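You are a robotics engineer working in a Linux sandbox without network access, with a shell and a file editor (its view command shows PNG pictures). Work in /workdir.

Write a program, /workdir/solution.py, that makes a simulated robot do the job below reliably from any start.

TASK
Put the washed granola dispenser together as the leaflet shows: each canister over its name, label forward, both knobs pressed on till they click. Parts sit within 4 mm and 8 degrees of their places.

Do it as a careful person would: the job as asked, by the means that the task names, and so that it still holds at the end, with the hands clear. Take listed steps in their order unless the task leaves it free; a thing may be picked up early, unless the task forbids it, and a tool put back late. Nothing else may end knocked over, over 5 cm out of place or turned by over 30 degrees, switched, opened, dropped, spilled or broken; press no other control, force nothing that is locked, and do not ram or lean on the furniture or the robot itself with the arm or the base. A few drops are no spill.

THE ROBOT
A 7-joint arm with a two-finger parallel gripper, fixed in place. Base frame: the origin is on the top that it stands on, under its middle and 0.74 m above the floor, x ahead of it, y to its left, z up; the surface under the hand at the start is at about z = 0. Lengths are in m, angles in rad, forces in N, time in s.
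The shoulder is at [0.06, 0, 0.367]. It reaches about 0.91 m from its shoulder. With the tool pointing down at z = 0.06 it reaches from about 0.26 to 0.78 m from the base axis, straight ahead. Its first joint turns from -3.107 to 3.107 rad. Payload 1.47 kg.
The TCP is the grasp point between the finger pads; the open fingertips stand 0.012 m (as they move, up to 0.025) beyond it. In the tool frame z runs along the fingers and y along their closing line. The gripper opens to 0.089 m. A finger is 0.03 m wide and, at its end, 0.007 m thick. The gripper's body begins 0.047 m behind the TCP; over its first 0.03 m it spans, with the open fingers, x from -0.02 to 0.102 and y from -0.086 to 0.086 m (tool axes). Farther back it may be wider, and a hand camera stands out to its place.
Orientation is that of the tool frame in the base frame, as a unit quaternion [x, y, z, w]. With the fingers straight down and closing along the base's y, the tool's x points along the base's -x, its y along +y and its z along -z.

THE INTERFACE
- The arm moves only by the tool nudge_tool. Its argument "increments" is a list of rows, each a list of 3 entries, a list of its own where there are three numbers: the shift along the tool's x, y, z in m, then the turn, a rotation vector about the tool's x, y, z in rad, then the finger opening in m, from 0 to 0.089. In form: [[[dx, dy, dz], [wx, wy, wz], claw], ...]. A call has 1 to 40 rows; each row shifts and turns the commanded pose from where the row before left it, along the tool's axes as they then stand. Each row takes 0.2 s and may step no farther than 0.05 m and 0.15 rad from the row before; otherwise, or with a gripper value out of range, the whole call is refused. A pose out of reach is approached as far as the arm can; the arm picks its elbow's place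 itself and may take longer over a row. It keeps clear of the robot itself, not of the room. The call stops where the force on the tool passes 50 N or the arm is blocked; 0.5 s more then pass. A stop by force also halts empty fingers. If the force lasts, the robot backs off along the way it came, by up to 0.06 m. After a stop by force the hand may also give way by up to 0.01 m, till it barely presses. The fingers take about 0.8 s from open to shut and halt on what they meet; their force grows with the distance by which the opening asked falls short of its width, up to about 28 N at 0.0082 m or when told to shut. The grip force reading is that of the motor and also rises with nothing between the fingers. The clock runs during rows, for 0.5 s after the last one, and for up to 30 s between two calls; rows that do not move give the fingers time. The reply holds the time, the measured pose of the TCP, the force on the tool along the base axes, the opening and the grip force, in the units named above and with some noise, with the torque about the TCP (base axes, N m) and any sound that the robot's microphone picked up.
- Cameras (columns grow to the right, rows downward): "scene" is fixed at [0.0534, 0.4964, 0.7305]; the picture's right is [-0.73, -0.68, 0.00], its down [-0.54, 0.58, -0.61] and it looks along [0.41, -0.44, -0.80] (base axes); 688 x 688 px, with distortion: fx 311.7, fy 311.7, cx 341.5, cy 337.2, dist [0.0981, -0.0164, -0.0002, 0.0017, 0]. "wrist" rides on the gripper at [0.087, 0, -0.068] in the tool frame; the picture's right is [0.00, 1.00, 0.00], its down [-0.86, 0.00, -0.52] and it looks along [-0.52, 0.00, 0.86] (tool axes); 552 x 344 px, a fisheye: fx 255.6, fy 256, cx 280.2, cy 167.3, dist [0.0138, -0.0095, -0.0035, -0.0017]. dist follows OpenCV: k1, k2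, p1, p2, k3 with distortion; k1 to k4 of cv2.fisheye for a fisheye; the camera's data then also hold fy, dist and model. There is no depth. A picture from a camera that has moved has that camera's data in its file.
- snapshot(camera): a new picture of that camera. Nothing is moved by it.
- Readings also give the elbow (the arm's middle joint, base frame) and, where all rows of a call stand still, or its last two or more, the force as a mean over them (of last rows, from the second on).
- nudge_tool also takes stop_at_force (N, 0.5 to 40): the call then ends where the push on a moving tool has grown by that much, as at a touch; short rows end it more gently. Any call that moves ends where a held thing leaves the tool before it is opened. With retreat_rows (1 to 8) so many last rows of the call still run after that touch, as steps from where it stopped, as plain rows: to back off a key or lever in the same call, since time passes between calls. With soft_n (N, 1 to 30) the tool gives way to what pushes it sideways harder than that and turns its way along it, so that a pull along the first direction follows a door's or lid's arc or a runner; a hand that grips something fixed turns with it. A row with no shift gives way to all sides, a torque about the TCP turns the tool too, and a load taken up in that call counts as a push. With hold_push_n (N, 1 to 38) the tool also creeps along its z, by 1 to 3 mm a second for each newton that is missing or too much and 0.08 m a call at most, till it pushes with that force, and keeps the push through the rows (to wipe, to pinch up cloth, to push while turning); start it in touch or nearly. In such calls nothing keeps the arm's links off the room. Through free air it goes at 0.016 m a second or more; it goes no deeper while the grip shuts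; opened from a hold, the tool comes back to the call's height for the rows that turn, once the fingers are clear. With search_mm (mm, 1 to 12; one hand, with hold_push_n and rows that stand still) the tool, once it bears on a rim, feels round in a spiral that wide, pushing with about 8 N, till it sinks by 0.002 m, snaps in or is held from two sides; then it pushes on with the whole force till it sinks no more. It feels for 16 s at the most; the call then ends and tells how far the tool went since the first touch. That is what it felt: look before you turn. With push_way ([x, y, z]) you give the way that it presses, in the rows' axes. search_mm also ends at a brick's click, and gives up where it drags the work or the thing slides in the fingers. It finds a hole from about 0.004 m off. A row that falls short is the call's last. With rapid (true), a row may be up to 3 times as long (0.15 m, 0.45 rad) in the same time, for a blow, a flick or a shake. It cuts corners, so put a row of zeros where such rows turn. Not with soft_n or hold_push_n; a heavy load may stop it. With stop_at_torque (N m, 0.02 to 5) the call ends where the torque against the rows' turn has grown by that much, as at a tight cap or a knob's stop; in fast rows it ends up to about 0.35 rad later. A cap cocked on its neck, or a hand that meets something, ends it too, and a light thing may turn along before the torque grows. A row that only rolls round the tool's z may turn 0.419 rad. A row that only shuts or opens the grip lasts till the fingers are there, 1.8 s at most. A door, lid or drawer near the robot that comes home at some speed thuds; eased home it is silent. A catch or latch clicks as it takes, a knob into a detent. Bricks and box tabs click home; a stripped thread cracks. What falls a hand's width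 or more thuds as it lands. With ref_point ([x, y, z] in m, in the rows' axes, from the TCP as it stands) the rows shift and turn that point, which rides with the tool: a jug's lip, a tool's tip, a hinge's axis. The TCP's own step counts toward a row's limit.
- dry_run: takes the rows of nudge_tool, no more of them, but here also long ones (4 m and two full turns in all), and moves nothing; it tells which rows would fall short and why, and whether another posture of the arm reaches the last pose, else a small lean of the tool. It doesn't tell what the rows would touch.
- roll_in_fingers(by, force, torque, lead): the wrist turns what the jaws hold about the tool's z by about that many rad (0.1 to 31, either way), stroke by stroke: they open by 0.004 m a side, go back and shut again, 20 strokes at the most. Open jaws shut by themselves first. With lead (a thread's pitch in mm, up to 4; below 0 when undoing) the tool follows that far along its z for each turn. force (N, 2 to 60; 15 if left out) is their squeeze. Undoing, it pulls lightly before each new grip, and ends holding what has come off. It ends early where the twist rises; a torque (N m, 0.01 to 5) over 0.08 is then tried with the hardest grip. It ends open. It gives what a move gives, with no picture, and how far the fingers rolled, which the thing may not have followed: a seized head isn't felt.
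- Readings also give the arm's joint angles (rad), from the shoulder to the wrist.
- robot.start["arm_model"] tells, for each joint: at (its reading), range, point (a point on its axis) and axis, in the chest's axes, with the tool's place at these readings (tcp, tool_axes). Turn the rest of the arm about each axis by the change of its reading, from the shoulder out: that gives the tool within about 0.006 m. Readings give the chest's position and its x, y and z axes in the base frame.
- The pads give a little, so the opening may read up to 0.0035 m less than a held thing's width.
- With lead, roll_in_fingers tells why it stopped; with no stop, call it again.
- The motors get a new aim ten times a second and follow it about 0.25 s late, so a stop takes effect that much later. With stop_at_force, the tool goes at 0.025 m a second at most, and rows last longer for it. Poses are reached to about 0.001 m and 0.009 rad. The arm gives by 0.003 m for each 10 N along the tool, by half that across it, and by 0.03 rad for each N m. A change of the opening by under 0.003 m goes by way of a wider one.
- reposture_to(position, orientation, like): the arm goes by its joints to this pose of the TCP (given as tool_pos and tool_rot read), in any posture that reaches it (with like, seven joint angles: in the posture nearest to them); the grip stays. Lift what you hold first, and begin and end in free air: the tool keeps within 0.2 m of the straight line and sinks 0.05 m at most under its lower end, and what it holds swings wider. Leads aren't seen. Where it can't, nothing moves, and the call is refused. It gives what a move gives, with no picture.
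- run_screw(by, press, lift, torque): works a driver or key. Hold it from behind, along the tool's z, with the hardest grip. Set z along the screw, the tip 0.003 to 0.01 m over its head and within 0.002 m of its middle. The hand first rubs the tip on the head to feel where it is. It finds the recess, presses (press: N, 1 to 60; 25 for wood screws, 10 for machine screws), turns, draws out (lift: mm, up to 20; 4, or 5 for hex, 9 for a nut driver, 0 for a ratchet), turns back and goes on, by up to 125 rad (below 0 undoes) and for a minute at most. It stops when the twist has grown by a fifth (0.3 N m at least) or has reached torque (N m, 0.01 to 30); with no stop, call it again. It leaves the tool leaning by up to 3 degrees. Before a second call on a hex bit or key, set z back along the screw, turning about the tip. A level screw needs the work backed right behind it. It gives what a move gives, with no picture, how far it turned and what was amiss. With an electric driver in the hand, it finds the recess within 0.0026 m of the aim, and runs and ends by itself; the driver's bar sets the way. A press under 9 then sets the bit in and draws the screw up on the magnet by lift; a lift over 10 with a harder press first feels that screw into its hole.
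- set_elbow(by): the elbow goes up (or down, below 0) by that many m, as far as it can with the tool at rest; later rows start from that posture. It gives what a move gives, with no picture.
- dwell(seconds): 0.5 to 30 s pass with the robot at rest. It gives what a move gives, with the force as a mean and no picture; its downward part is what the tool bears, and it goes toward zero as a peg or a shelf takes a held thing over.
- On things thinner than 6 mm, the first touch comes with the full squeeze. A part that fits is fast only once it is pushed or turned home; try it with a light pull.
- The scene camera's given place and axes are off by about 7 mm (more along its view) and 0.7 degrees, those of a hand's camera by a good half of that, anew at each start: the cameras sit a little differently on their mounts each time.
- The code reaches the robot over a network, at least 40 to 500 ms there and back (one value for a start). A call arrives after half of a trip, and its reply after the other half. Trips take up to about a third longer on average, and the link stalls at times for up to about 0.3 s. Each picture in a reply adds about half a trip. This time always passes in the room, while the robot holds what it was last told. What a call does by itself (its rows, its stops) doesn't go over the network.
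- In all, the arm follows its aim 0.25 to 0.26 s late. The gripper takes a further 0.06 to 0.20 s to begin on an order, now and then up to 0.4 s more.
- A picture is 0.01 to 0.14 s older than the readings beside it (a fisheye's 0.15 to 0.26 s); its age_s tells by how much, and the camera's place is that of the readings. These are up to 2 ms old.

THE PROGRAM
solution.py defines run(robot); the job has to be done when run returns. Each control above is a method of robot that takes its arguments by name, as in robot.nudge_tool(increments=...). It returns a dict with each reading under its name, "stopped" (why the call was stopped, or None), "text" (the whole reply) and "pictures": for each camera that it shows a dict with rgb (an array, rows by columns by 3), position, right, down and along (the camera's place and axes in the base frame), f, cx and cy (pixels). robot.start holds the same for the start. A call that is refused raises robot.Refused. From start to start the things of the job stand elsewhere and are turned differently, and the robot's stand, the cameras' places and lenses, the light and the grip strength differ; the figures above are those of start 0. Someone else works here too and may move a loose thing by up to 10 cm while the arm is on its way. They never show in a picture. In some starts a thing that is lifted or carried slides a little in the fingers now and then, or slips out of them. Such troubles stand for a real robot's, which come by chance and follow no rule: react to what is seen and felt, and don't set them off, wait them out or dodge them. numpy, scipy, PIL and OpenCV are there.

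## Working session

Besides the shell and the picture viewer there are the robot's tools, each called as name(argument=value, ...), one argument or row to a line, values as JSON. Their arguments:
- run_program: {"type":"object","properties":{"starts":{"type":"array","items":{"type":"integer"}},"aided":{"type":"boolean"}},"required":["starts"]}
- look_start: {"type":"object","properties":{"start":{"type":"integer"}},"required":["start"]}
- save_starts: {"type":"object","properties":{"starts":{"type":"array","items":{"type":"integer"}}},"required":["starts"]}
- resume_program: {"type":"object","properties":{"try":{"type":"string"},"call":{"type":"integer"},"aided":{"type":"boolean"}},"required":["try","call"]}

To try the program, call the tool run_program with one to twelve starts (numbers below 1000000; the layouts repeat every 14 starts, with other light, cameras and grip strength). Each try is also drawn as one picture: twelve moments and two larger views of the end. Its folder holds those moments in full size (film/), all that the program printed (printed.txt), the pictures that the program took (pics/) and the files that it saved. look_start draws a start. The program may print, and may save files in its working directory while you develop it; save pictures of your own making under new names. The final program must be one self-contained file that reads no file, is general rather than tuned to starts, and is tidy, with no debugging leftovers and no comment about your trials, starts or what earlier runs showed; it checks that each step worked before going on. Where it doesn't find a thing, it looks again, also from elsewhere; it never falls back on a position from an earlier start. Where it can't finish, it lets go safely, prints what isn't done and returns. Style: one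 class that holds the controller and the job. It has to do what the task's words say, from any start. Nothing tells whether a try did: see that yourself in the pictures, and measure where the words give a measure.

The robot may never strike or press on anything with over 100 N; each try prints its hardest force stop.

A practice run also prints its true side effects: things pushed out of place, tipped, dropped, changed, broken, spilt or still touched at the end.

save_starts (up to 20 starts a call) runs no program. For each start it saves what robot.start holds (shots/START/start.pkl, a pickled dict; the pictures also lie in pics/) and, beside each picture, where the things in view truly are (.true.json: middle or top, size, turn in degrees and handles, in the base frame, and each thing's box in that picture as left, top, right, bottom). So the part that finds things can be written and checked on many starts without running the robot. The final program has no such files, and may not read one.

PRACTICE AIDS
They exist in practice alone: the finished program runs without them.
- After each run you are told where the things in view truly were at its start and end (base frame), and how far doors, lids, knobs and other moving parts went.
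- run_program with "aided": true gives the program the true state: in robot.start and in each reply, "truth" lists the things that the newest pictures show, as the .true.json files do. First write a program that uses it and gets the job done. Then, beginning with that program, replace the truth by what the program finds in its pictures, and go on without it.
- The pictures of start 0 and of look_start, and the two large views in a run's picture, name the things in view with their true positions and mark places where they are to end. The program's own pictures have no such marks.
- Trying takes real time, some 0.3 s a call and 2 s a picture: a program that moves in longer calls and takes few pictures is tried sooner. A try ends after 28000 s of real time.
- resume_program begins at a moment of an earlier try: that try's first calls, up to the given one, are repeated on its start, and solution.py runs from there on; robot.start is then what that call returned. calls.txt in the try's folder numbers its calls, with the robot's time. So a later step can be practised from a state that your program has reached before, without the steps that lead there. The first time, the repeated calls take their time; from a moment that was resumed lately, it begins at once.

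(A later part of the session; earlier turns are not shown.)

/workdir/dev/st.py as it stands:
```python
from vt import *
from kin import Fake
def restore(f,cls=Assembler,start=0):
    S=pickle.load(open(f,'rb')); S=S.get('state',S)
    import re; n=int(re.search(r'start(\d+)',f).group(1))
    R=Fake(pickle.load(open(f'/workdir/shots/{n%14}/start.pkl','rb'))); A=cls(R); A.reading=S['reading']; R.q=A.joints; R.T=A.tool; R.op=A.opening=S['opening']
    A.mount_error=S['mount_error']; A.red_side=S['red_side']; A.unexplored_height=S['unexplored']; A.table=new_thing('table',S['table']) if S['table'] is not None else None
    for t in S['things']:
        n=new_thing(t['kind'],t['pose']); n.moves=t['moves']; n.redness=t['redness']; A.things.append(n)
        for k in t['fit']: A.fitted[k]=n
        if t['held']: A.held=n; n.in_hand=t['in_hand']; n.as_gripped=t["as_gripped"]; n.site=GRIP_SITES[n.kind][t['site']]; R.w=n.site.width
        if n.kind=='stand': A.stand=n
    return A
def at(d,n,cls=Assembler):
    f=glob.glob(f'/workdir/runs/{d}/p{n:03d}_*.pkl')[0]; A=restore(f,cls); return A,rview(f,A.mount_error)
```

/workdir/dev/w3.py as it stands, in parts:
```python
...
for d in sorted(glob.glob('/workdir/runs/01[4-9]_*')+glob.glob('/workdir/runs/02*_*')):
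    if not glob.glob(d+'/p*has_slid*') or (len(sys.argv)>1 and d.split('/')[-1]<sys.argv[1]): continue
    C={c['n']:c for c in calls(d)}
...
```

```bash
cd /workdir/dev && sed -i "s/    if not glob.glob(d+'\/p\*has_slid\*')/    if not glob.glob(d+'\/p*has_slid*')/" w3.py && python w3.py 019 -v | cut -c1-170; sed -n 1,14p u7.py | cut -c1-200
```

```text
019_start30 221 off [-0.  -0.1] end [0.2 0.8] ew [-0.2  0.4] eh [-0.5 -0.7] tilt 90 z [0.0, 0.14, -0.99] fy -32.1 heights [14, 12, 10, 7, 2]
019_start30 316 off [-0.  -1.1] end [ 0.8 -0.5] ew [-0.1  1. ] eh [-0.2  0.2] tilt 90 z [-0.56, -0.0, -0.83] fy -31.3 heights [10, 0]
019_start33 289 off [-0.   0.9] end [-0.8  2.2] ew [0.5 0.8] eh [0.3 0.8] tilt 90 z [0.0, 0.14, -0.99] fy -31.8 heights [25, 25]
019_start33 304 off [ 1.  -1.1] end [ 0.3 -0.3] ew [0.6 1.1] eh [1.3 0.8] tilt 89 z [-0.0, 0.12, -0.99] fy -32.3 heights [13, 3]
019_start33 346 off [-1.   0.9] end [-1.5 -0.2] ew [0.7 0.9] eh [-0.5  1. ] tilt 90 z [0.55, -0.14, -0.82] fy -32.6 heights [10, 0]
019_start34 262 off [-0.7  0.7] end [-0.1  0.8] ew [0.7 1. ] eh [0.1 0.3] tilt 90 z [-0.0, 0.14, -0.99] fy -32.5 heights [26, 24, 24]
019_start34 309 off [-0.  0.] end [-1.1  1. ] ew [0.7 1.3] eh [0.9 0.4] tilt 90 z [-0.0, 0.14, -0.99] fy -31.8 heights [19, 14, 9, 6]
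019_start37 269 off [ 0.  -0.1] end [ 0.6 -0.9] ew [-0.3  0.4] eh [0.5 0. ] tilt 89 z [-0.0, 0.18, -0.98] fy -30.9 heights [15, 4]
019_start37 308 off [ 0.  -0.1] end [ 0.2 -1. ] ew [-0.3  0.2] eh [ 0.4 -0.6] tilt 90 z [-0.56, 0.0, -0.83] fy -31.9 heights [10, 0]
019_start39 220 off [-1.  -0.1] end [-0.4  1.2] ew [0.4 1.2] eh [0.  0.7] tilt 90 z [-0.0, 0.14, -0.99] fy -31.8 heights [14, 12, 11, 7, 6]
019_start39 260 off [1.  0.9] end [0.9 1.1] ew [-0.1  0.1] eh [0.5 0.3] tilt 90 z [-0.56, -0.0, -0.83] fy -32.0 heights [11, 10, 8, 8]
019_start39 273 off [ 0.  -1.1] end [-0.3 -2.1] ew [0.  1.2] eh [-0.5  0.3] tilt 89 z [-0.56, -0.03, -0.83] fy -31.1 heights [10, 0]
019_start41 238 off [ 0.  -1.1] end [0.8 0.4] ew [-0.1  1.5] eh [0.4 0. ] tilt 91 z [-0.0, 0.14, -0.99] fy -32.2 heights [14, 11, 6, 3]
019_start41 276 off [ 1.  -1.1] end [0.5 0.3] ew [0.3 0.8] eh [1.1 0.3] tilt 90 z [-0.31, 0.14, -0.94] fy -33.5 heights [11, 9, 6, 4]
14 stopped 4.0 mean [0.02, -0.18, 0.84, 0.27] std [0.63, 0.78, 0.43, 0.48]
ok y [-1.1 -1.1 -1.1 -1.1 -0.1 -0.1 -0.1 -0.1  0.9  0.9]
from st import *
from t9 import parts
A=restore(sys.argv[1]); h=min([t for t in A.loose() if t.kind==sys.argv[2]],key=lambda t:np.linalg.norm(t.pose[:3,3]-np.array(list(map(float,sys.argv[3:5]))+[0])))
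print(h.pose,[(t.kind,t.pose[:3,3]) for t in A.things if t is not h and room_between(t,h)<0.1]); t0=time.time(); p=A.plan_move(h); print('move',p and p.cost,time.time()-t0)
for n,site in enumerate(GRIP_SITES[h.kind]):
    T=np.array([P@g for P in h.pose@np.array(spins(SYMMETRY[h.kind])) for g,c in grasps_at(site,[level_under(P)])])
    if not len(T): continue
    q,ok=solve_joints(A.arm,T); o=parts(A,q,T,site.width+SLACK,h); M=np.array(list(o.values())); names=list(o)
    for j in np.argsort(-np.where(ok,M.min(0),-1+M.min(0)))[:2]:
        print(' site',n,ok[j],'z',T[j,:3,2],'x',T[j,:3,0],q[j],[(names[a],int(1000*M[a,j])) for a in np.argsort(M[:,j])[:3]])
```

```bash
cd /workdir && wc -l src/*.py dev/h5.py && cat src/c_job.py
```

```text
   417 src/a_geometry.py
   566 src/b_vision.py
   883 src/c_job.py
   113 dev/h5.py
  1979 total


# ---------------------------------------------------------------- the controller and the job

class Assembler:
    """Finds the stand and the parts, and fits the parts in the leaflet's order.

    A step that goes wrong raises RuntimeError; the job then takes stock and tries again."""

    def __init__(self, robot):
        self.robot = robot
        self.reading = robot.start
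        self.arm = arm_from(robot.start)
        self.opening = FULL_OPENING
        self.mount = inverse(self.tool) @ camera_pose(robot.start["pictures"]["wrist"])
        self.mount_error = np.eye(4)
        self.random = np.random.default_rng(0)
        self.unexplored_height = HULLS["leaflet"][..., 2].max()
        self.table = self.stand = self.held = None
        self.things = []
        self.fitted = {}
        self.red_side = None
        self.clicked = False
        self.lost_at = []
        self.mirages = []
        self.tried_grasps = []
        self.unchecked = []

    # ---- moving

    @property
    def tool(self):
        return pose(self.reading["tool_pos"], Rotation.from_quat(self.reading["tool_rot"]).as_rotvec())

    @property
    def joints(self):
        return np.array(self.reading["joint angles"])

    def heed(self, reading):
        """Keeps a reply, and checks that a held part is still there. False if the call was stopped."""
        self.reading = reading
        self.clicked |= bool(re.search(r"heard:.*(snap|click)", reading["text"]))
        if self.held and "left the tool" in str(reading["stopped"]):
            self.reading = self.robot.nudge_tool(increments=[[[0, 0, 0], [0, 0, 0], 0]] * 3)
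        if self.held and self.reading["opening"] < 0.4 * self.held.site.width:
            lost, self.held = self.held, None
            self.forget(lost, self.tool)
            raise RuntimeError(f"the {lost.kind} slipped out of the fingers")
        return not reading["stopped"]

    def send(self, rows, **options):
        return all(self.heed(self.robot.nudge_tool(increments=rows[first:first + 40], **options))
                   for first in range(0, len(rows), 40))

    def move(self, target, step=0.02, touch=None, share=1.0):
        """Goes straight to a pose, or a share of the way; with `touch` (N) it ends at a contact. False if stopped."""
        start = self.tool
        shift, turn = share * (target - start)[:3, 3], share * turn_of(inverse(start) @ target)
        count = int(max(np.linalg.norm(shift) / step, np.linalg.norm(turn) / min(0.12, 8 * step))) + 1
        rows = []
        for k in range(count):
            axes = (start @ pose(turn=turn * k / count))[:3, :3]
            rows.append([(shift @ axes / count).tolist(), (turn / count).tolist(), self.opening])
        return self.send(rows, **({"stop_at_force": touch} if touch else {}))

    def feel_way(self, target, step=0.004):
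        """Goes to a pose where things are close; False if something is in the way."""
        return self.move(target, step, touch=4) or self.move(target, 0.001, touch=4)

    def settle(self, target):
        """Takes out the error left after a move, in shares, since part of it is only the arm's wobble."""
        for share in (0.6, 0.35):
            self.move(target, 0.004, share=share)

    def grip(self, opening):
        self.opening = float(np.clip(opening, 0, FULL_OPENING))
        self.send([[[0, 0, 0], [0, 0, 0], self.opening]] * 3)

    def travel(self, route, target):
        """Goes through postures to a pose: by the joints in the open, and feeling its way where things are close."""
        if route is None:
            raise RuntimeError("there is no clear way")
        legs = list(zip(route, route[1:]))
        while legs:
            path = np.linspace(*legs.pop(0), 9)
            tools, room = self.room_along(path)
            places, tight = tools[:, :3, 3], room.min() < 0.012
            if (np.linalg.norm(places[4] - (places[0] + places[8]) / 2) > (0.002 if tight else 0.035)
                    or tight and np.linalg.norm(places[8] - places[0]) > 0.05):
                legs = [(path[0], path[4]), (path[4], path[8])] + legs
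                continue
            tool = tools[-1] if legs else target
            try:
                arrived = self.feel_way(tool) if tight else self.heed(self.robot.reposture_to(
                    position=tool[:3, 3].tolist(), like=path[-1].tolist(),
                    orientation=Rotation.from_matrix(tool[:3, :3]).as_quat().tolist()))
            except self.robot.Refused:
                arrived = all(self.move(step) for step in (*tools[2:-1:2], tool))
            if not arrived or gap_between(self.tool, tool)[0] > 0.015:
                raise RuntimeError("the arm was stopped on its way")

    # ---- planning

    def clearance(self, joints, tools, opening, load=None, spare_fingers=(), spare_load=(), absent=()):
        """For each posture, the room beyond the least allowed around the arm, the hand and a load.

        `load` is (kind, pose or poses in the tool's frame). The fingers or the load may touch the table
        and the things in `spare_fingers` or `spare_load`; the things in `absent` are not there."""
        centres, radii = arm_spheres(self.arm, joints)
        palm, fingers = (transform_each(tools, points) for points in hand_points(round(opening, 3)))
        bodies = [(centres, radii + 0.008, ()), (palm, 0.006, ()), (fingers, 0.001, spare_fingers)]
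        if load:
            bodies.append((transform_each(tools @ load[1], HULL_POINTS[load[0]]), 0.003, spare_load))
        things = [new_thing("pedestal", np.eye(4))] + without(self.things, self.held, *absent)
        corners = [transform(thing.pose, HULL_CORNERS[thing.kind]) for thing in things]
        low, high = np.array([(points.min(axis=0), points.max(axis=0)) for points in corners]).transpose(1, 0, 2)
        room = np.full(len(tools), OPEN_ROOM)
        for points, margin, spared in bodies:
            x, y, z = np.ascontiguousarray(points.transpose(2, 0, 1))
            column = np.hypot(x - self.arm.points[0, 0], y - self.arm.points[0, 1]) - BASE_COLUMN_RADIUS
            distance = np.minimum(np.maximum(column, np.abs(z - 0.27) - 0.17), z - self.unexplored_height + (0.02 if spared else 0))
            if self.table:
                distance = np.minimum(distance, TABLE_HALF_Y - (points - self.table.pose[:3, 3]) @ self.table.pose[:3, 1])
            reach = np.max(margin) + OPEN_ROOM
            nears = np.all([(along.min(axis=1) < high[:, k, None] + reach) & (along.max(axis=1) > low[:, k, None] - reach)
                            for k, along in enumerate((x, y, z))], axis=0)
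            for thing, near in zip(things, nears):
                if near.any() and without([thing], *spared):
                    distance[near] = np.minimum(distance[near], distance_to_boxes(points[near], thing.pose, HULLS[thing.kind]))
            room = np.minimum(room, (distance - margin).min(axis=1))
        return room

    def room_along(self, joints):
        """The tool's poses at some postures, and the room around the robot and what it holds."""
        tools, load = forward(self.arm, joints)[0], self.held and (self.held.kind, self.held.in_hand)
        return tools, self.clearance(joints, tools, max(self.opening, self.reading["opening"]), load)

    def climb_out(self, posture):
        """Postures that lead step by step from a tight place up into the open."""
        steps = [posture]
        for size in np.geomspace(0.03, 0.12, 12):
            tries = steps[-1] + size * self.random.normal(size=(80, 7)) * (0.5, 0.5, 0, 0.7, 1, 1, 1)
            tools, room = self.room_along(tries)
            merit = room + 0.4 * tools[:, 2, 3] - 0.003 * posture_cost(self.arm, tries)
            steps.append(tries[(merit - (joint_room(self.arm, tries).min(axis=1) < 0.07)).argmax()])
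        return steps[1:]

    def route_to(self, goal):
        """Postures that lead to the posture `goal`: a short way with room to spare, or None."""
        def penalty(first, second):
            path = np.linspace(first, second, int(np.abs(second - first).max() / 0.04) + 3)
            for postures in (path[3::6], path)[len(path) < 12:]:
                tools, room = self.room_along(postures)
                from_ends = np.linalg.norm(tools[:, None, :3, 3] - ends[:, :3, 3], axis=2)
                wanted = np.minimum((end_room - 0.004 + 0.2 * from_ends).min(axis=1), OPEN_ROOM)
                if (room < np.minimum(wanted - 0.1 * from_ends.min(axis=1), 0.008)).any():
                    return np.inf
            overhang = -self.table_margin((tools @ self.held.in_hand)[:, :3, 3]).min() if self.held else -1
            return 150 * max((wanted - room).max(), 0) + 20 * max(overhang + 0.03, 0)

        pair = np.array([self.joints, goal])
        ends, end_room = self.room_along(pair)
        if penalty(*pair) < 0.2:
            return list(pair)
        steps = [Z * 0.04, Z * 0.1, Z * 0.2, Z * 0.3]
        lifted = [shifted(end, step) for end in ends for step in (*steps, -0.06 * end[:3, 2], -0.12 * end[:3, 2])]
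        lifted, reached = solve_joints(self.arm, np.array(lifted), np.repeat(pair, len(lifted) // 2, axis=0))
        high = [(turn, shoulder, 0, elbow, 0, elbow - shoulder, roll) for turn in np.linspace(*pair[:, 0], 3)
                for roll in pair[:, 6] for shoulder, elbow in ((-0.5, 1.9), (-0.1, 1.5))]
        shares = np.clip(self.random.uniform(-0.3, 1.3, (400, 1)), 0, 1)
        scatter = self.random.normal(size=(400, 7)) * (0.3, 0.35, 0, 0.3, 0.3, 0.4, 0.2) - (0, 0.35, 0, 0.1, 0, 0, 0)
        nodes = np.vstack([lifted[reached], high, pair[0] + shares * (pair[1] - pair[0]) + scatter])
        tools, room = self.room_along(nodes)
        usable = ((room > 0.015) & (joint_room(self.arm, nodes).min(axis=1) > 0.1) & (nodes[:, 3] > 0.4)
                  & (nodes[:, 3] < max(*pair[:, 3], 2.3)) & (tools[:, 2, 2] < ends[:, 2, 2].max() + 0.3))
        nodes = np.vstack([pair, *[self.climb_out(end) for end in pair[end_room < 0.02]], nodes[usable][:120]])
        lengths = 0.4 + np.linalg.norm((nodes[:, None] - nodes) * (1, 1.5, 1, 1, 0.5, 0.5, 0.2), axis=2)
        checked, failures = np.zeros(lengths.shape, bool), np.zeros(len(nodes))
        for _ in range(1500):
            before, order = dijkstra(lengths, indices=1, return_predecessors=True)[1], [0]
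            if before[0] < 0:
                break
            while order[-1] != 1:
                order.append(before[order[-1]])
            open_legs = [(a, b) for a, b in zip(order, order[1:]) if not checked[a, b]]
            if not open_legs:
                return list(nodes[order])
            a, b = max(open_legs, key=lambda leg: failures[list(leg)].sum())
            lengths[a, b] = lengths[b, a] = lengths[a, b] + penalty(nodes[a], nodes[b])
            checked[a, b] = checked[b, a] = True
            failures[[a, b]] += np.isinf(lengths[a, b])
        return None

    def rate_paths(self, paths, opening, load=None, **spared):
        """Costs of short tool paths (candidates x points x 4 x 4) and the postures at their ends.

        Each begins at the work and leads away from it; the load counts from its second point on."""
        joints, good = solve_joints(self.arm, paths[:, 0])
        cost, room = np.zeros(len(paths)), np.full(len(paths), np.inf)
        for k in range(paths.shape[1]):
            if k and good.any():
                onward, reached = solve_joints(self.arm, paths[good, k], joints[good], rounds=10)
                reached &= np.abs(onward - joints[good]).max(axis=1) < 0.7
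                joints[good] = onward
                good[good] = reached
            if not good.any():
                break
            carried = (load[0], np.broadcast_to(load[1], (len(paths), 4, 4))[good]) if load and k else None
            cost = np.maximum(cost, posture_cost(self.arm, joints))
            room[good] = np.minimum(room[good], self.clearance(joints[good], paths[good, k], opening, carried, **spared))
            good &= room > 0
        return np.where(good, cost + 1.5 * np.clip(1 - room / 0.012, 0, 1) ** 2, np.inf), joints

    def plan_look(self, point, distance, slants, avoid):
        """The easiest pose and posture in which the hand camera faces a point, away from other viewpoints."""
        cameras, cost = [], []
        for slant in slants:
            for bearing, roll in product(spins(8 if slant else 1), spins(8)):
                turn = bearing @ pose(turn=X * (np.pi + slant)) @ roll
                cameras.append(shifted(turn, point - distance * turn[:3, 2]))
                cost.append(3 * abs(slant - slants[0]))
        cameras = np.array(cameras)
        tools = cameras @ inverse(self.mount)
        rated, joints = self.rate_paths(tools[:, None], self.opening)
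        cost = (cost + rated + 0.25 * np.abs(joints - self.joints).sum(axis=1) + 2 * (1 + tools[:, 2, 2])
                + 3 * (self.clearance(joints, tools, self.opening) < OPEN_ROOM) + 3 * np.maximum(np.abs(joints[:, 0]) - 1.4, 0))
        for view in avoid:
            apart = np.linalg.norm(cameras[:, :3, 3] - view.camera[:3, 3], axis=1)
            cost += 8 * np.maximum(1 - apart / (0.6 * distance), 0)
        best = cost.argmin()
        return SimpleNamespace(cost=cost[best], tool=tools[best], joints=joints[best])

    def rate_table_work(self, thing, tools, in_hand, site):
        """For tool poses that take a part or set it down: the cost and the best ways out, empty and loaded."""
        closing, back = tools[:, :3, 1], -tools[:, :3, 2]
        up = unit(Z - closing * closing[:, 2:])
        level = unit(back - up * (back * up).sum(axis=1, keepdims=True))
        outward = unit((tools[:, :3, 3] - self.arm.points[0]) * (1, 1, 0))
        around = [] if thing is self.held else [self.stand, *self.fitted.values()] if self.on_stand(thing) else [
            other for other in self.things if other.kind == "leaflet" and room_between(thing, other) < 0.003]
        spared = dict(spare_fingers=[thing], spare_load=[thing, *around], absent=[thing] if thing is self.held else [])
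        opening, in_hand = min(site.width + SLACK, FULL_OPENING), np.broadcast_to(in_hand, tools.shape)
        plans = [SimpleNamespace(cost=cost) for cost in self.rate_paths(tools[:, None], opening, **spared)[0]]
        for name, rise, ways in (("empty", up, [up, back] if site.on_rim else [up, back, level]),
                                 ("loaded", Z, [Z, back, level, outward])):
            best = [SimpleNamespace(cost=np.inf, joints=self.joints) for _ in tools]
            for length, (way, extra) in product((0.06, 0.04), zip(ways, (0, 0.05, 0.6, 0.6))):
                extra += length < 0.06
                live = np.flatnonzero([np.isfinite(plan.cost) and found.cost > plan.cost + extra + 0.4
                                       for plan, found in zip(plans, best)])
                if len(live):
< truncated lines 258-612 >
...(slid) > max(likeness(steady) + SLIDE_PROOF[steady.kind] + 0.05, 0.7)

    def fit_on_stand(self, thing, side, views):
        """The best fit of a part at its seat or, if that is clearly better, askew near it."""
        kind, others, rolls = thing.kind, without(self.things, thing), int(thing.kind == "wheel")
        seat = self.seat(kind, side)
        pivot, turn = transform(seat, middle_of(kind)), 0.0025 / size_of(kind)
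        best = fit_near(views, kind, rolls_of(kind, thing.pose), freedom(seat, [0.001] * 3, (0, 0.07, 0.02), pivot),
                        (2, 2, 0, 0, rolls, 1), freedom(seat, (0.001, 0.001, 0.0005), (0.005, 0.005 + 0.05 * rolls, 0.02), pivot),
                        others)
        for pitch in (0, -0.8, -1.6, 0.8, 1.6)[:5 if rolls and likeness(best) < 0.85 else 1]:
            start = shifted(seat @ pose(turn=X * pitch), seat[:3, 2] * 0.012)
            pivot = transform(start, middle_of(kind))
            steps = freedom(seat, [0.0025] * 3, [0] * 3, pivot) + freedom(start, [0] * 3, [turn] * 3, pivot)
            astray = fit_near(views, kind, [start], steps, (3, 3, 7, 4, 4, 2), freedom(seat, [0.002] * 3, [0.05] * 3, pivot),
                              others, tries=3)
            if kind in ("wheel", "canister"):
                astray.score *= tint(views, astray, others)
            if likeness(astray) > max(likeness(best) + 0.1, 0.72):
                best = astray
        return best

    # ---- handling

    def take(self, thing, plan):
        """Grips a part and lifts it. It is looked at from above and again between the fingers."""
        path, lift, width = plan.empty.path, plan.loaded.path, plan.site.width
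        self.tried_grasps.append(path[0])
        self.grip(width + SLACK)
        self.travel(self.route_to(plan.empty.joints), path[-1])
        try:
            for stops, leeway in (((3, 1, 0), 0.006), ((0,), 0.003)):
                change = self.follow_part(thing)
                distance, angle = gap_between(path[0], change @ path[0]) if change is not None else (1, 1)
                if distance > leeway or angle > 0.14:
                    raise RuntimeError(f"the {thing.kind} is not where it was")
                path, lift = change @ path, change @ lift
                if not all(self.feel_way(path[stop]) for stop in stops):
                    raise RuntimeError(f"the fingers met something on their way to the {thing.kind}")
            self.settle(path[0])
            self.grip(0)
            if abs(self.reading["opening"] - width) > min(0.004, 0.6 * width):
                self.grip(width + SLACK)
                raise RuntimeError(f"the fingers did not close on the {thing.kind}")
        except RuntimeError:
            self.leave_by(path)
            raise
        self.unfit(thing)
        self.held, thing.site = thing, plan.site
        thing.in_hand = plan.in_hand
        if not self.leave_by(lift):
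            raise RuntimeError(f"the {thing.kind} could not be lifted")

    def leave_by(self, path):
        """Goes along the rest of a path. False if stopped."""
        nearest = np.linalg.norm(path[:, :3, 3] - self.tool[:3, 3], axis=1).argmin()
        return all(self.move(path[stop], 0.004 if stop == 1 else 0.012) for stop in (1, 3, 4) if stop >= nearest)

    def put_down(self):
        """Sets the held part down in the open, as upright as the hand can."""
        thing = self.held
        self.measure_grip(self.look(), Z)
        spots, fingers = self.free_spots(thing), box_points(finger_boxes(thing.site.width), 0.05)
        for rest in sorted(RESTS[thing.kind], key=lambda rest: -rest[2, 2]):
            lowest = transform(rest @ inverse(thing.in_hand), fingers)[:, 2].min()
            plan = self.plan_put(thing, shifted(rest, Z * max(0.001 - lowest, 0)), thing.in_hand, thing.site, spots)
            if lowest > -0.012 and np.isfinite(plan.cost):
                break
        else:
            raise RuntimeError(f"there is no place to set the {thing.kind} down")
        self.travel(self.route_to(plan.loaded.joints), plan.loaded.path[-1])
        for stop, step in ((3, 0.004), (1, 0.004), (0, 0.0015)):
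            self.feel_way(plan.loaded.path[stop], step)
        self.held, thing.pose = None, shifted(plan.place, Z * min(lowest - 0.001, 0))
        thing.moves += 1
        self.grip(thing.site.width + SLACK)
        self.leave_by(plan.empty.path)
        self.follow_part(thing)

    def press_home(self, kind, goal, way):
        """Feels a part into its seat from just before it. A knob has to click; the others may sink the last bit."""
        def left():
            return (self.tool - goal)[:3, 3] @ way

        self.clicked = False
        beyond = {"spout": 0.0, "wheel": 0.0, "knob": 0.006}.get(kind, 0.003)
        for force in (4, 6, 8, 10) if kind == "knob" else (3, 4, 5, 5):
            before = left()
            self.move(shifted(self.tool, -way * (before + beyond)), 0.0006 if kind == "knob" else 0.001, touch=force)
            if self.clicked if kind == "knob" else left() < 0.0015:
                return True
            if force > 3 and before - left() < 0.001 and (kind != "knob" or left() > 0.012):
                break
        if kind != "knob":
            return left() < LAST_BIT[kind]
        self.move(shifted(self.tool, way * 0.003), 0.001)
        return left() < 0.008 and not self.feel_way(shifted(self.tool, way * 0.015), 0.001)

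    def insert(self, side):
        """Brings the held part to its seat, lets go of it there and draws back."""
        thing, kind, width = self.held, self.held.kind, self.held.site.width
        plan = self.plan_fit(kind, side, thing.in_hand, thing.site)
        self.travel(self.route_to(plan.joints) if np.isfinite(plan.cost) else None, plan.hover)
        aside, probes = self.random.choice(np.array(spins(8)))[:3, 0], list(PROBES)
        for attempt in range(len(PROBES) + 2):
            view = self.look()
            self.follow_stand([view])
            seat = self.seat(kind, side)
            if not self.measure_grip(view, seat[:3, 2]):
                raise RuntimeError(f"the {kind} does not sit as it should in the fingers")
            fingers = transform(inverse(thing.in_hand), box_points(finger_boxes(width), 0.05))
            if kind != "spout" and any((fingers @ floor[:3]).min() + floor[3] < -0.003 for floor in thing.site.floors):
                raise RuntimeError(f"the {kind} has slid too deep into the fingers")
            place, way = seat @ pose(aside * probes[0]) @ plan.spin, seat[:3, 2]
            goal = place @ inverse(thing.in_hand)
            goal = shifted(goal, way * self.release_height(kind, goal, width))
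            hover, entry = shifted(goal, way * HOVER[kind]), shifted(goal, way * ENTRY[kind])
            if (np.array(gap_between(plan.hover, hover)) > (0.03, 0.3)).any():
                raise RuntimeError(f"the {kind} or the stand has moved too far")
            self.move(hover, 0.005)
            arrived = self.feel_way(entry)
            if arrived:
                self.settle(entry)
            if not (arrived and attempt < 2 and self.has_slid()):
                if arrived and self.press_home(kind, goal, way):
                    self.held, thing.pose = None, nearest_twin(kind, place, seat)
                    self.unchecked = [(thing, side)]
                    self.grip(width + RELEASE)
                    self.move(shifted(self.tool, way * HOVER[kind]), 0.008)
                    return
                probes.pop(0)
                if kind != "spout":
                    self.unchecked = [(self.fitted[STEPS[STEPS.index(kind) - 1], side], side)]
            self.move(shifted(self.tool, way * ((hover - self.tool)[:3, 3] @ way)), 0.006)
            if not probes:
                break
        raise RuntimeError(f"the {kind} would not go in")

    def inspect(self, thing, side):
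        """Checks a part on the stand from two sides, in doubt from four, and the part that carries it too."""
        kind, views = thing.kind, [self.look()]
        top = transform(thing.pose, middle_of(kind)) + Z * middle_of(kind)[2]
        support = self.fitted.get((SUPPORTS.get(kind), side)) if kind != "canister" else None
        for count in (1, 2):
            for _ in range(count):
                views += self.look_at(top, 0.22, (0.3, 0, 0.6), views)
            self.follow_stand(views)
            if support:
                fit = self.fit_on_stand(support, side, views)
                if likeness(fit) > 0.8:
                    support.pose = fit.pose
            fit = self.fit_on_stand(thing, side, views)
            firm = not support or is_seated(support, self.seat(support.kind, side))
            if likeness(fit) > 0.8 and firm and is_seated(fit, self.seat(kind, side)):
                break
        seat, self.unchecked = self.seat(kind, side), []
        self.unfit(thing)
        self.things = without(self.things, thing)
        if not firm:
            self.unfit(support)
        if likeness(fit) < 0.7:
            self.forget(thing, seat)
            raise RuntimeError(f"no {kind} is seen in its place")
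        thing.pose = nearest_twin(kind, fit.pose, seat)
        self.add(thing, views)
        if not (firm and is_seated(thing, seat)):
            raise RuntimeError(f"the {kind if firm else support.kind} does not sit in its place")
        self.fitted[kind, side] = thing

    # ---- the job

    def open_places(self):
        """The places still to be filled, in order; the side farther from the arm comes first."""
        far = 1 if self.stand.pose[:3, 0] @ self.stand.pose[:3, 3] > 0 else -1
        return [(kind, side) for kind in STEPS for side in (far, -far) if (kind, side) not in self.fitted]

    def parts_for(self, kind, side):
        """The loose parts that suit a place: a canister's label has the colour of its name on the stand."""
        if kind == "canister":
            choose = max if side == self.red_side else min
            return [choose((thing for thing in self.things if thing.kind == kind), key=lambda thing: thing.redness)]
        parts = [thing for thing in self.loose() if thing.kind == kind]
        return [thing for thing in parts if self.on_stand(thing)] or parts

    def bring_out(self, thing):
        """Moves a part to where it is easier to take, or else a part that is in its way. False if there is no way to."""
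        things, plan = self.things, self.plan_move(thing)
        near = [other for other in without(self.loose(), thing) if room_between(thing, other) < 0.2 and other.moves < 3]
        near.sort(key=lambda other: room_between(thing, other))
        near += [part for (kind, side), part in self.fitted.items()
                 if kind == "canister" and thing.kind == "lid" and ("lid", side) not in self.fitted]
        if plan is None:
            self.things = without(things, *near)
            way = self.plan_move(thing)
            near = [other for other in near if way and self.blocks(other, thing, way)]
            self.things = things
            plan, thing = next(((plan, other) for other in near for plan in [self.plan_move(other)] if plan), (None, None))
        if plan:
            self.take(thing, plan)
            self.put_down()
        return plan is not None

    def blocks(self, other, thing, plan):
        """Whether a thing that was left out of a plan to take a part is in its way."""
        things, self.things = self.things, self.things + [other]
        again = self.rate_table_work(thing, plan.empty.path[:1], plan.in_hand, plan.site)[0]
        self.things = things
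        return again.cost > max(plan.empty.cost, plan.loaded.cost) + 0.5

    def lids_cut_off(self):
        """The lids that would be hard to reach once the canisters stand on the dispenser."""
        things = self.things
        self.things = ([thing for thing in things if thing.kind != "canister"]
                       + [new_thing("canister", self.seat("canister", side)) for side in (-1, 1)])
        lids = [thing for thing in self.loose() if thing.kind == "lid" and not thing.moves]
        plans = [self.plan_grasp(lid, lambda site: [], lambda grasp: fitting_cost("lid", grasp), lambda *_: 0) for lid in lids]
        self.things = things
        return [lid for lid, plan in zip(lids, plans) if plan is None or plan.cost > 2.5]

    def advance(self):
        """Does the next thing that brings the job forward."""
        if self.held:
            return self.put_down()
        if self.unchecked:
            return self.inspect(*self.unchecked[0])
        kind, side = self.open_places()[0]
        if self.lost_at or kind in self.missing():
            self.grip(FULL_OPENING)
            self.search()
        if kind in self.missing():
            side = int(self.random.choice([at for name, at in self.open_places() if name == kind]))
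            return self.inspect(new_thing(kind, self.seat(kind, side)), side)
        if kind == "canister" and any(map(self.bring_out, self.lids_cut_off())):
            return None
        plans = [(self.plan_take_and_fit(thing, side), thing) for thing in self.parts_for(kind, side)]
        plan, thing = min(plans, key=lambda pair: pair[0].cost if pair[0] else np.inf)
        if (plan is None or plan.cost > 7 and not thing.moves) and self.bring_out(thing):
            return None
        if plan is None:
            self.mirages.append(thing.pose[:3, 3])
            self.forget(thing, thing.pose)
            raise RuntimeError(f"the {kind} is out of reach")
        self.take(thing, plan)
        return self.insert(side)

    def let_go(self):
        """Lowers a part that is still held onto whatever is under it."""
        if self.held:
            self.move(shifted(self.tool, -Z * self.tool[2, 3]), 0.004, touch=4)
            width, self.held = self.held.site.width, None
            self.grip(width + SLACK)
            self.move(shifted(self.tool, Z * 0.08), 0.008)

    def run(self):
        tries, setbacks = Counter(), Counter()
        try:
            self.survey()
            while self.open_places() and max(setbacks.values(), default=0) < 8 and sum(tries.values()) < 70:
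                place = self.open_places()[0]
                tries[place] += 1
                try:
                    self.advance()
                except (RuntimeError, self.robot.Refused) as setback:
                    print(f"Setback: {setback}.")
                    setbacks[place] += 1
            if self.held:
                self.put_down()
            self.look_at(transform(self.stand.pose, (0, 0, 0.2)), 0.35, (0.5, 0.3, 0))
        except (RuntimeError, self.robot.Refused) as setback:
            print(f"Giving up: {setback}.")
            self.let_go()
        left = [f"{'left' if side < 0 else 'right'} {kind}" for kind in STEPS for side in (-1, 1)
                if (kind, side) not in self.fitted]
        print(f"Not done: {', '.join(left)}." if left else "The dispenser is put together.")


def run(robot):
    Assembler(robot).run()
```

```bash
cd /workdir && sed -n 255,440p src/c_job.py
```

```text
                    for k, cost, path, joints in zip(live, costs + extra, paths, postures):
                        if cost < best[k].cost:
                            best[k] = SimpleNamespace(cost=cost, path=path, joints=joints)
            for plan, found in zip(plans, best):
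                plan.cost = max(plan.cost, found.cost)
                setattr(plan, name, found)
        return plans

    def plan_grasp(self, thing, floors_at, grasp_cost, onward_cost):
        """The cheapest way to take a part, counting what is to be done with it; None if there is none."""
        best, height = SimpleNamespace(cost=np.inf), self.level_at(thing)
        for site in GRIP_SITES[thing.kind]:
            options = [(cost + grasp_cost(site.unroll @ grasp), place @ grasp, inverse(grasp))
                       for place in thing.pose @ np.array(spins(SYMMETRY[thing.kind]))
                       for grasp, cost in grasps_at(site, [*floors_at(site), level_under(place, height)])]
            options, onward = sorted(options, key=lambda option: option[0]), {}
            while options and options[0][0] < best.cost:
                (costs, tools, in_hands), options = map(np.array, zip(*options[:60])), options[60:]
                plans = self.rate_table_work(thing, tools, in_hands, site)
                for plan, cost, tool, in_hand in zip(plans, costs, tools, in_hands):
                    plan.cost += cost + sum(np.abs((tool - tried) * (1, 1, 1, 20)).max() < 0.3 for tried in self.tried_grasps)
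                    plan.site, plan.in_hand = site, in_hand
                for plan in sorted(plans, key=lambda plan: plan.cost):
                    if plan.cost < best.cost:
                        key = plan.in_hand.tobytes()
                        if key not in onward:
                            onward[key] = onward_cost(plan.in_hand, site)
                        plan.cost += onward[key]
                        best = min(best, plan, key=lambda plan: plan.cost)
        return best if np.isfinite(best.cost) else None

    def plan_fit(self, kind, side, in_hand, site, absent=()):
        """The best way to bring a held part to its seat: its cost, the symmetry used, the hover pose."""
        seat, turns = self.seat(kind, side), np.array(spins(SYMMETRY[kind])) @ site.unroll
        tools = seat @ turns @ inverse(in_hand)
        first = self.release_height(kind, tools[0], site.width) + 0.002
        paths = np.stack([shifted(tools, seat[:3, 2] * (first + d)) for d in (0, 0.03, HOVER[kind])], axis=1)
        stack = [self.stand] + [part for (_, at), part in self.fitted.items() if at == side]
        inside = [self.fitted["housing", side]] if kind == "wheel" else []
        cost, joints = self.rate_paths(paths, site.width + RELEASE, (kind, in_hand),
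                                       spare_fingers=inside, spare_load=stack, absent=absent)
        if kind == "knob":
            cost += 2 * np.abs(tools[:, 2, 1]) + (1 + tools[:, 2, 2])
        best = cost.argmin()
        return SimpleNamespace(cost=cost[best], spin=turns[best], hover=paths[best, -1], joints=joints[best])

    def plan_take_and_fit(self, thing, side):
        return self.plan_grasp(thing, lambda site: site.floors, lambda grasp: fitting_cost(thing.kind, grasp),
                               lambda in_hand, site: self.plan_fit(thing.kind, side, in_hand, site, [thing]).cost)

    def free_spots(self, thing):
        """A few places on the table, with their costs, where a part has room and is easy to take again."""
        cells = table_grid(self.table.pose, TABLE_HALF_X, TABLE_HALF_Y, 0.02)
        size = np.linalg.norm(HULL_POINTS[thing.kind][:, :2], axis=1).max()
        room = np.minimum(self.table_margin(cells), distance_to_boxes(cells + Z * 0.07, np.eye(4), PEDESTAL)) - 0.03
        for other in without(self.things, thing):
            tall = any(transform(part.pose, HULL_CORNERS[part.kind])[:, 2].max() > 0.07 for part in (thing, other))
            room = np.minimum(room, distance_to_boxes(cells + Z * 0.03, other.pose, HULLS[other.kind]) - 0.03 * tall)
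        if thing.kind == "canister":
            room = np.minimum(room, distance_to_boxes(cells, self.stand.pose, KNOB_ROOM))
        radius = np.linalg.norm(cells, axis=1)
        cost = (3 * np.clip(1 - (room - size) / 0.06, 0, 2) ** 2 + 15 * np.maximum(np.abs(radius - 0.48) - 0.1, 0)
                + 2 * np.linalg.norm(cells - thing.pose[:3, 3], axis=1))
        cost[(room < size) | (np.linalg.norm((cells - thing.pose[:3, 3])[:, :2], axis=1) < 0.04 * thing.moves)] = np.inf
        spots = []
        while len(spots) < 4 and np.isfinite(cost.min()):
            spots.append((cells[cost.argmin()], cost.min()))
            cost[np.linalg.norm(cells - spots[-1][0], axis=1) < 0.07] = np.inf
        return spots

    def plan_put(self, thing, rest, in_hand, site, spots):
        """The best way to set a held part down so that it lies like `rest`."""
        if not spots:
            return SimpleNamespace(cost=np.inf)
        places = np.array([shifted(spin @ rest, spot) for spot, _ in spots for spin in spins(12)])
        plans = self.rate_table_work(thing, places @ inverse(in_hand), in_hand, site)
        for plan, place, extra in zip(plans, places, np.repeat([extra for _, extra in spots], 12)):
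            plan.cost += extra + 0.1 * np.abs(plan.loaded.joints - self.joints).sum()
            plan.cost += 1 - place[:3, 1] @ self.stand.pose[:3, 1] if thing.kind == "wheel" else 0
            plan.cost += place[:2, 2] @ unit(place[:2, 3]) + np.linalg.norm(place[:2, 2])
            plan.place = place
        return min(plans, key=lambda plan: plan.cost)

    def plan_move(self, thing):
        """A way to take a part so that it can be set down in the open, as upright as can be."""
        spots = self.free_spots(thing)
        for rest in sorted(RESTS[thing.kind], key=lambda rest: -rest[2, 2]):
            if rest[2, 2] > min(thing.pose[2, 2] + (0.3 if thing.moves else -0.35), 0.99):
                plan = self.plan_grasp(thing, lambda site: [level_under(rest)], lambda grasp: 1 + (rest @ grasp)[2, 2],
                                       lambda in_hand, site: self.plan_put(thing, rest, in_hand, site, spots).cost)
                if plan:
                    return plan
        return None

    # ---- what is known

    def loose(self):
        return [thing for thing in without(self.things, *self.fitted.values()) if thing.kind in STEPS]

    def missing(self):
        return [kind for kind in STEPS if sum(thing.kind == kind for thing in self.things) < 2]

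    def add(self, thing, views):
        if thing.kind == "canister":
            thing.redness = redness(views, transform(thing.pose, MODELS["canister"].colour[1] * MM), self.things)
        self.things.append(thing)

    def forget(self, thing, last_place):
        self.things = without(self.things, thing)
        self.lost_at.append(last_place[:3, 3] * (1, 1, 0))

    def unfit(self, thing):
        self.fitted = {place: part for place, part in self.fitted.items() if part is not thing}

    def table_margin(self, points):
        """How far inside the table's edge points lie."""
        return ((TABLE_HALF_X, TABLE_HALF_Y) - np.abs(transform(inverse(self.table.pose), points)[:, :2])).min(axis=1)

    def on_stand(self, thing):
        return transform(thing.pose, HULL_POINTS[thing.kind])[:, 2].min() > 0.07

    def level_at(self, thing):
        """The height of what the fingers would meet beside a part."""
        lowest = transform(thing.pose, MODELS[thing.kind].corners)[:, 2].min()
        return CUP_RIM if self.on_stand(thing) else max(lowest, 0.0)

    def seat(self, kind, side):
        """Where a part is to end; its z points back along the way in."""
        support = self.fitted.get((SUPPORTS.get(kind), side))
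        if support:
            return support.pose @ inverse(SEATS[support.kind]) @ SEATS[kind]
        return self.stand.pose @ pose((side * CUP_X, CUP_Y, 0)) @ SEATS[kind]

    @staticmethod
    def release_height(kind, tool, width):
        """How far over its seat a part is let go: the fingers on a spout or a wheel end at the cup's rim."""
        if kind not in ("spout", "wheel"):
            return 0.0
        return max(CUP_RIM + 0.001 - transform(tool, box_points(finger_boxes(width), 0.05))[:, 2].min(), 0.0)

    # ---- looking

    def look(self):
        self.heed(self.robot.dwell(seconds=0.5))
        picture = self.robot.snapshot(camera="wrist")["pictures"]["wrist"]
        return make_view(picture, self.tool, self.reading["opening"], self.mount_error)

    def look_at(self, point, distance, slants=(0, 0.3, 0.6), avoid=()):
        """A list with a new picture of a point, or an empty one if the camera can't get there."""
        plan = self.plan_look(point, distance, slants, avoid)
        route = self.route_to(plan.joints) if np.isfinite(plan.cost) else None
        if route is None:
            return []
        self.travel(route, plan.tool)
        return [self.look()]

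    def find_stand(self):
        """Looks all round from high up till the stand is seen, and gives the pictures."""
        cells = table_grid(np.eye(4), 0.85, 0.85, 0.008)
        cells = cells[np.abs(np.linalg.norm(cells, axis=1) - 0.55) < 0.3]
        place, views, guesses = self.tool[:3, 3], [], []
        self.move(shifted(self.tool, Z * max(0.36 - place[2], 0)))
        for swing in (0, -0.5, 0.5):
            bearing = np.arctan2(place[1], place[0]) + swing
            above = np.array([0.4 * np.cos(bearing), 0.4 * np.sin(bearing), 0.41])
            self.move(shifted(self.tool, above - self.tool[:3, 3]))
            for angle in np.array([3, 1, -1, -3]) * np.copysign(np.pi / 4, self.joints[6]):
                self.move(self.tool @ pose(turn=Z * (angle - self.joints[6])))
                views.append(self.look())
                guesses += find(views[-1:], "stand", cells, 0.008, [], tries=2)
            stand = max(guesses, key=lambda guess: guess.score * min(guess.seen, 1000), default=None)
            if stand and likeness(stand) > 0.7:
                self.mount_error = calibrate(views, stand, [])
                self.stand = fit_on_table(views, "stand", stand.pose, 0.003, [])
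                self.things = [self.stand]
                return views
        raise RuntimeError("the stand is nowhere to be seen")

    def find_furniture(self, views):
        """Finds the table, whose far edge meets the wall, and the leaflet on it."""
        yaws = (yaw_of(self.stand.pose) - 0.3, yaw_of(self.stand.pose) + 0.3)
        guess = find(views, "table", table_grid(self.stand.pose, 0.04, 0.2, 0.004), 0.006, self.things, yaws=yaws)[0]
        guesses = [new_thing("table", guess.pose @ pose(X * shift)) for shift in np.arange(-0.2, 0.21, 0.025)]
        for guess in guesses:
            refine(views, [guess], [on_table(guess.pose, 0.005, 0.005)], self.things, reaches=(4, 3, 2))
        self.table = max(guesses, key=likeness)
```

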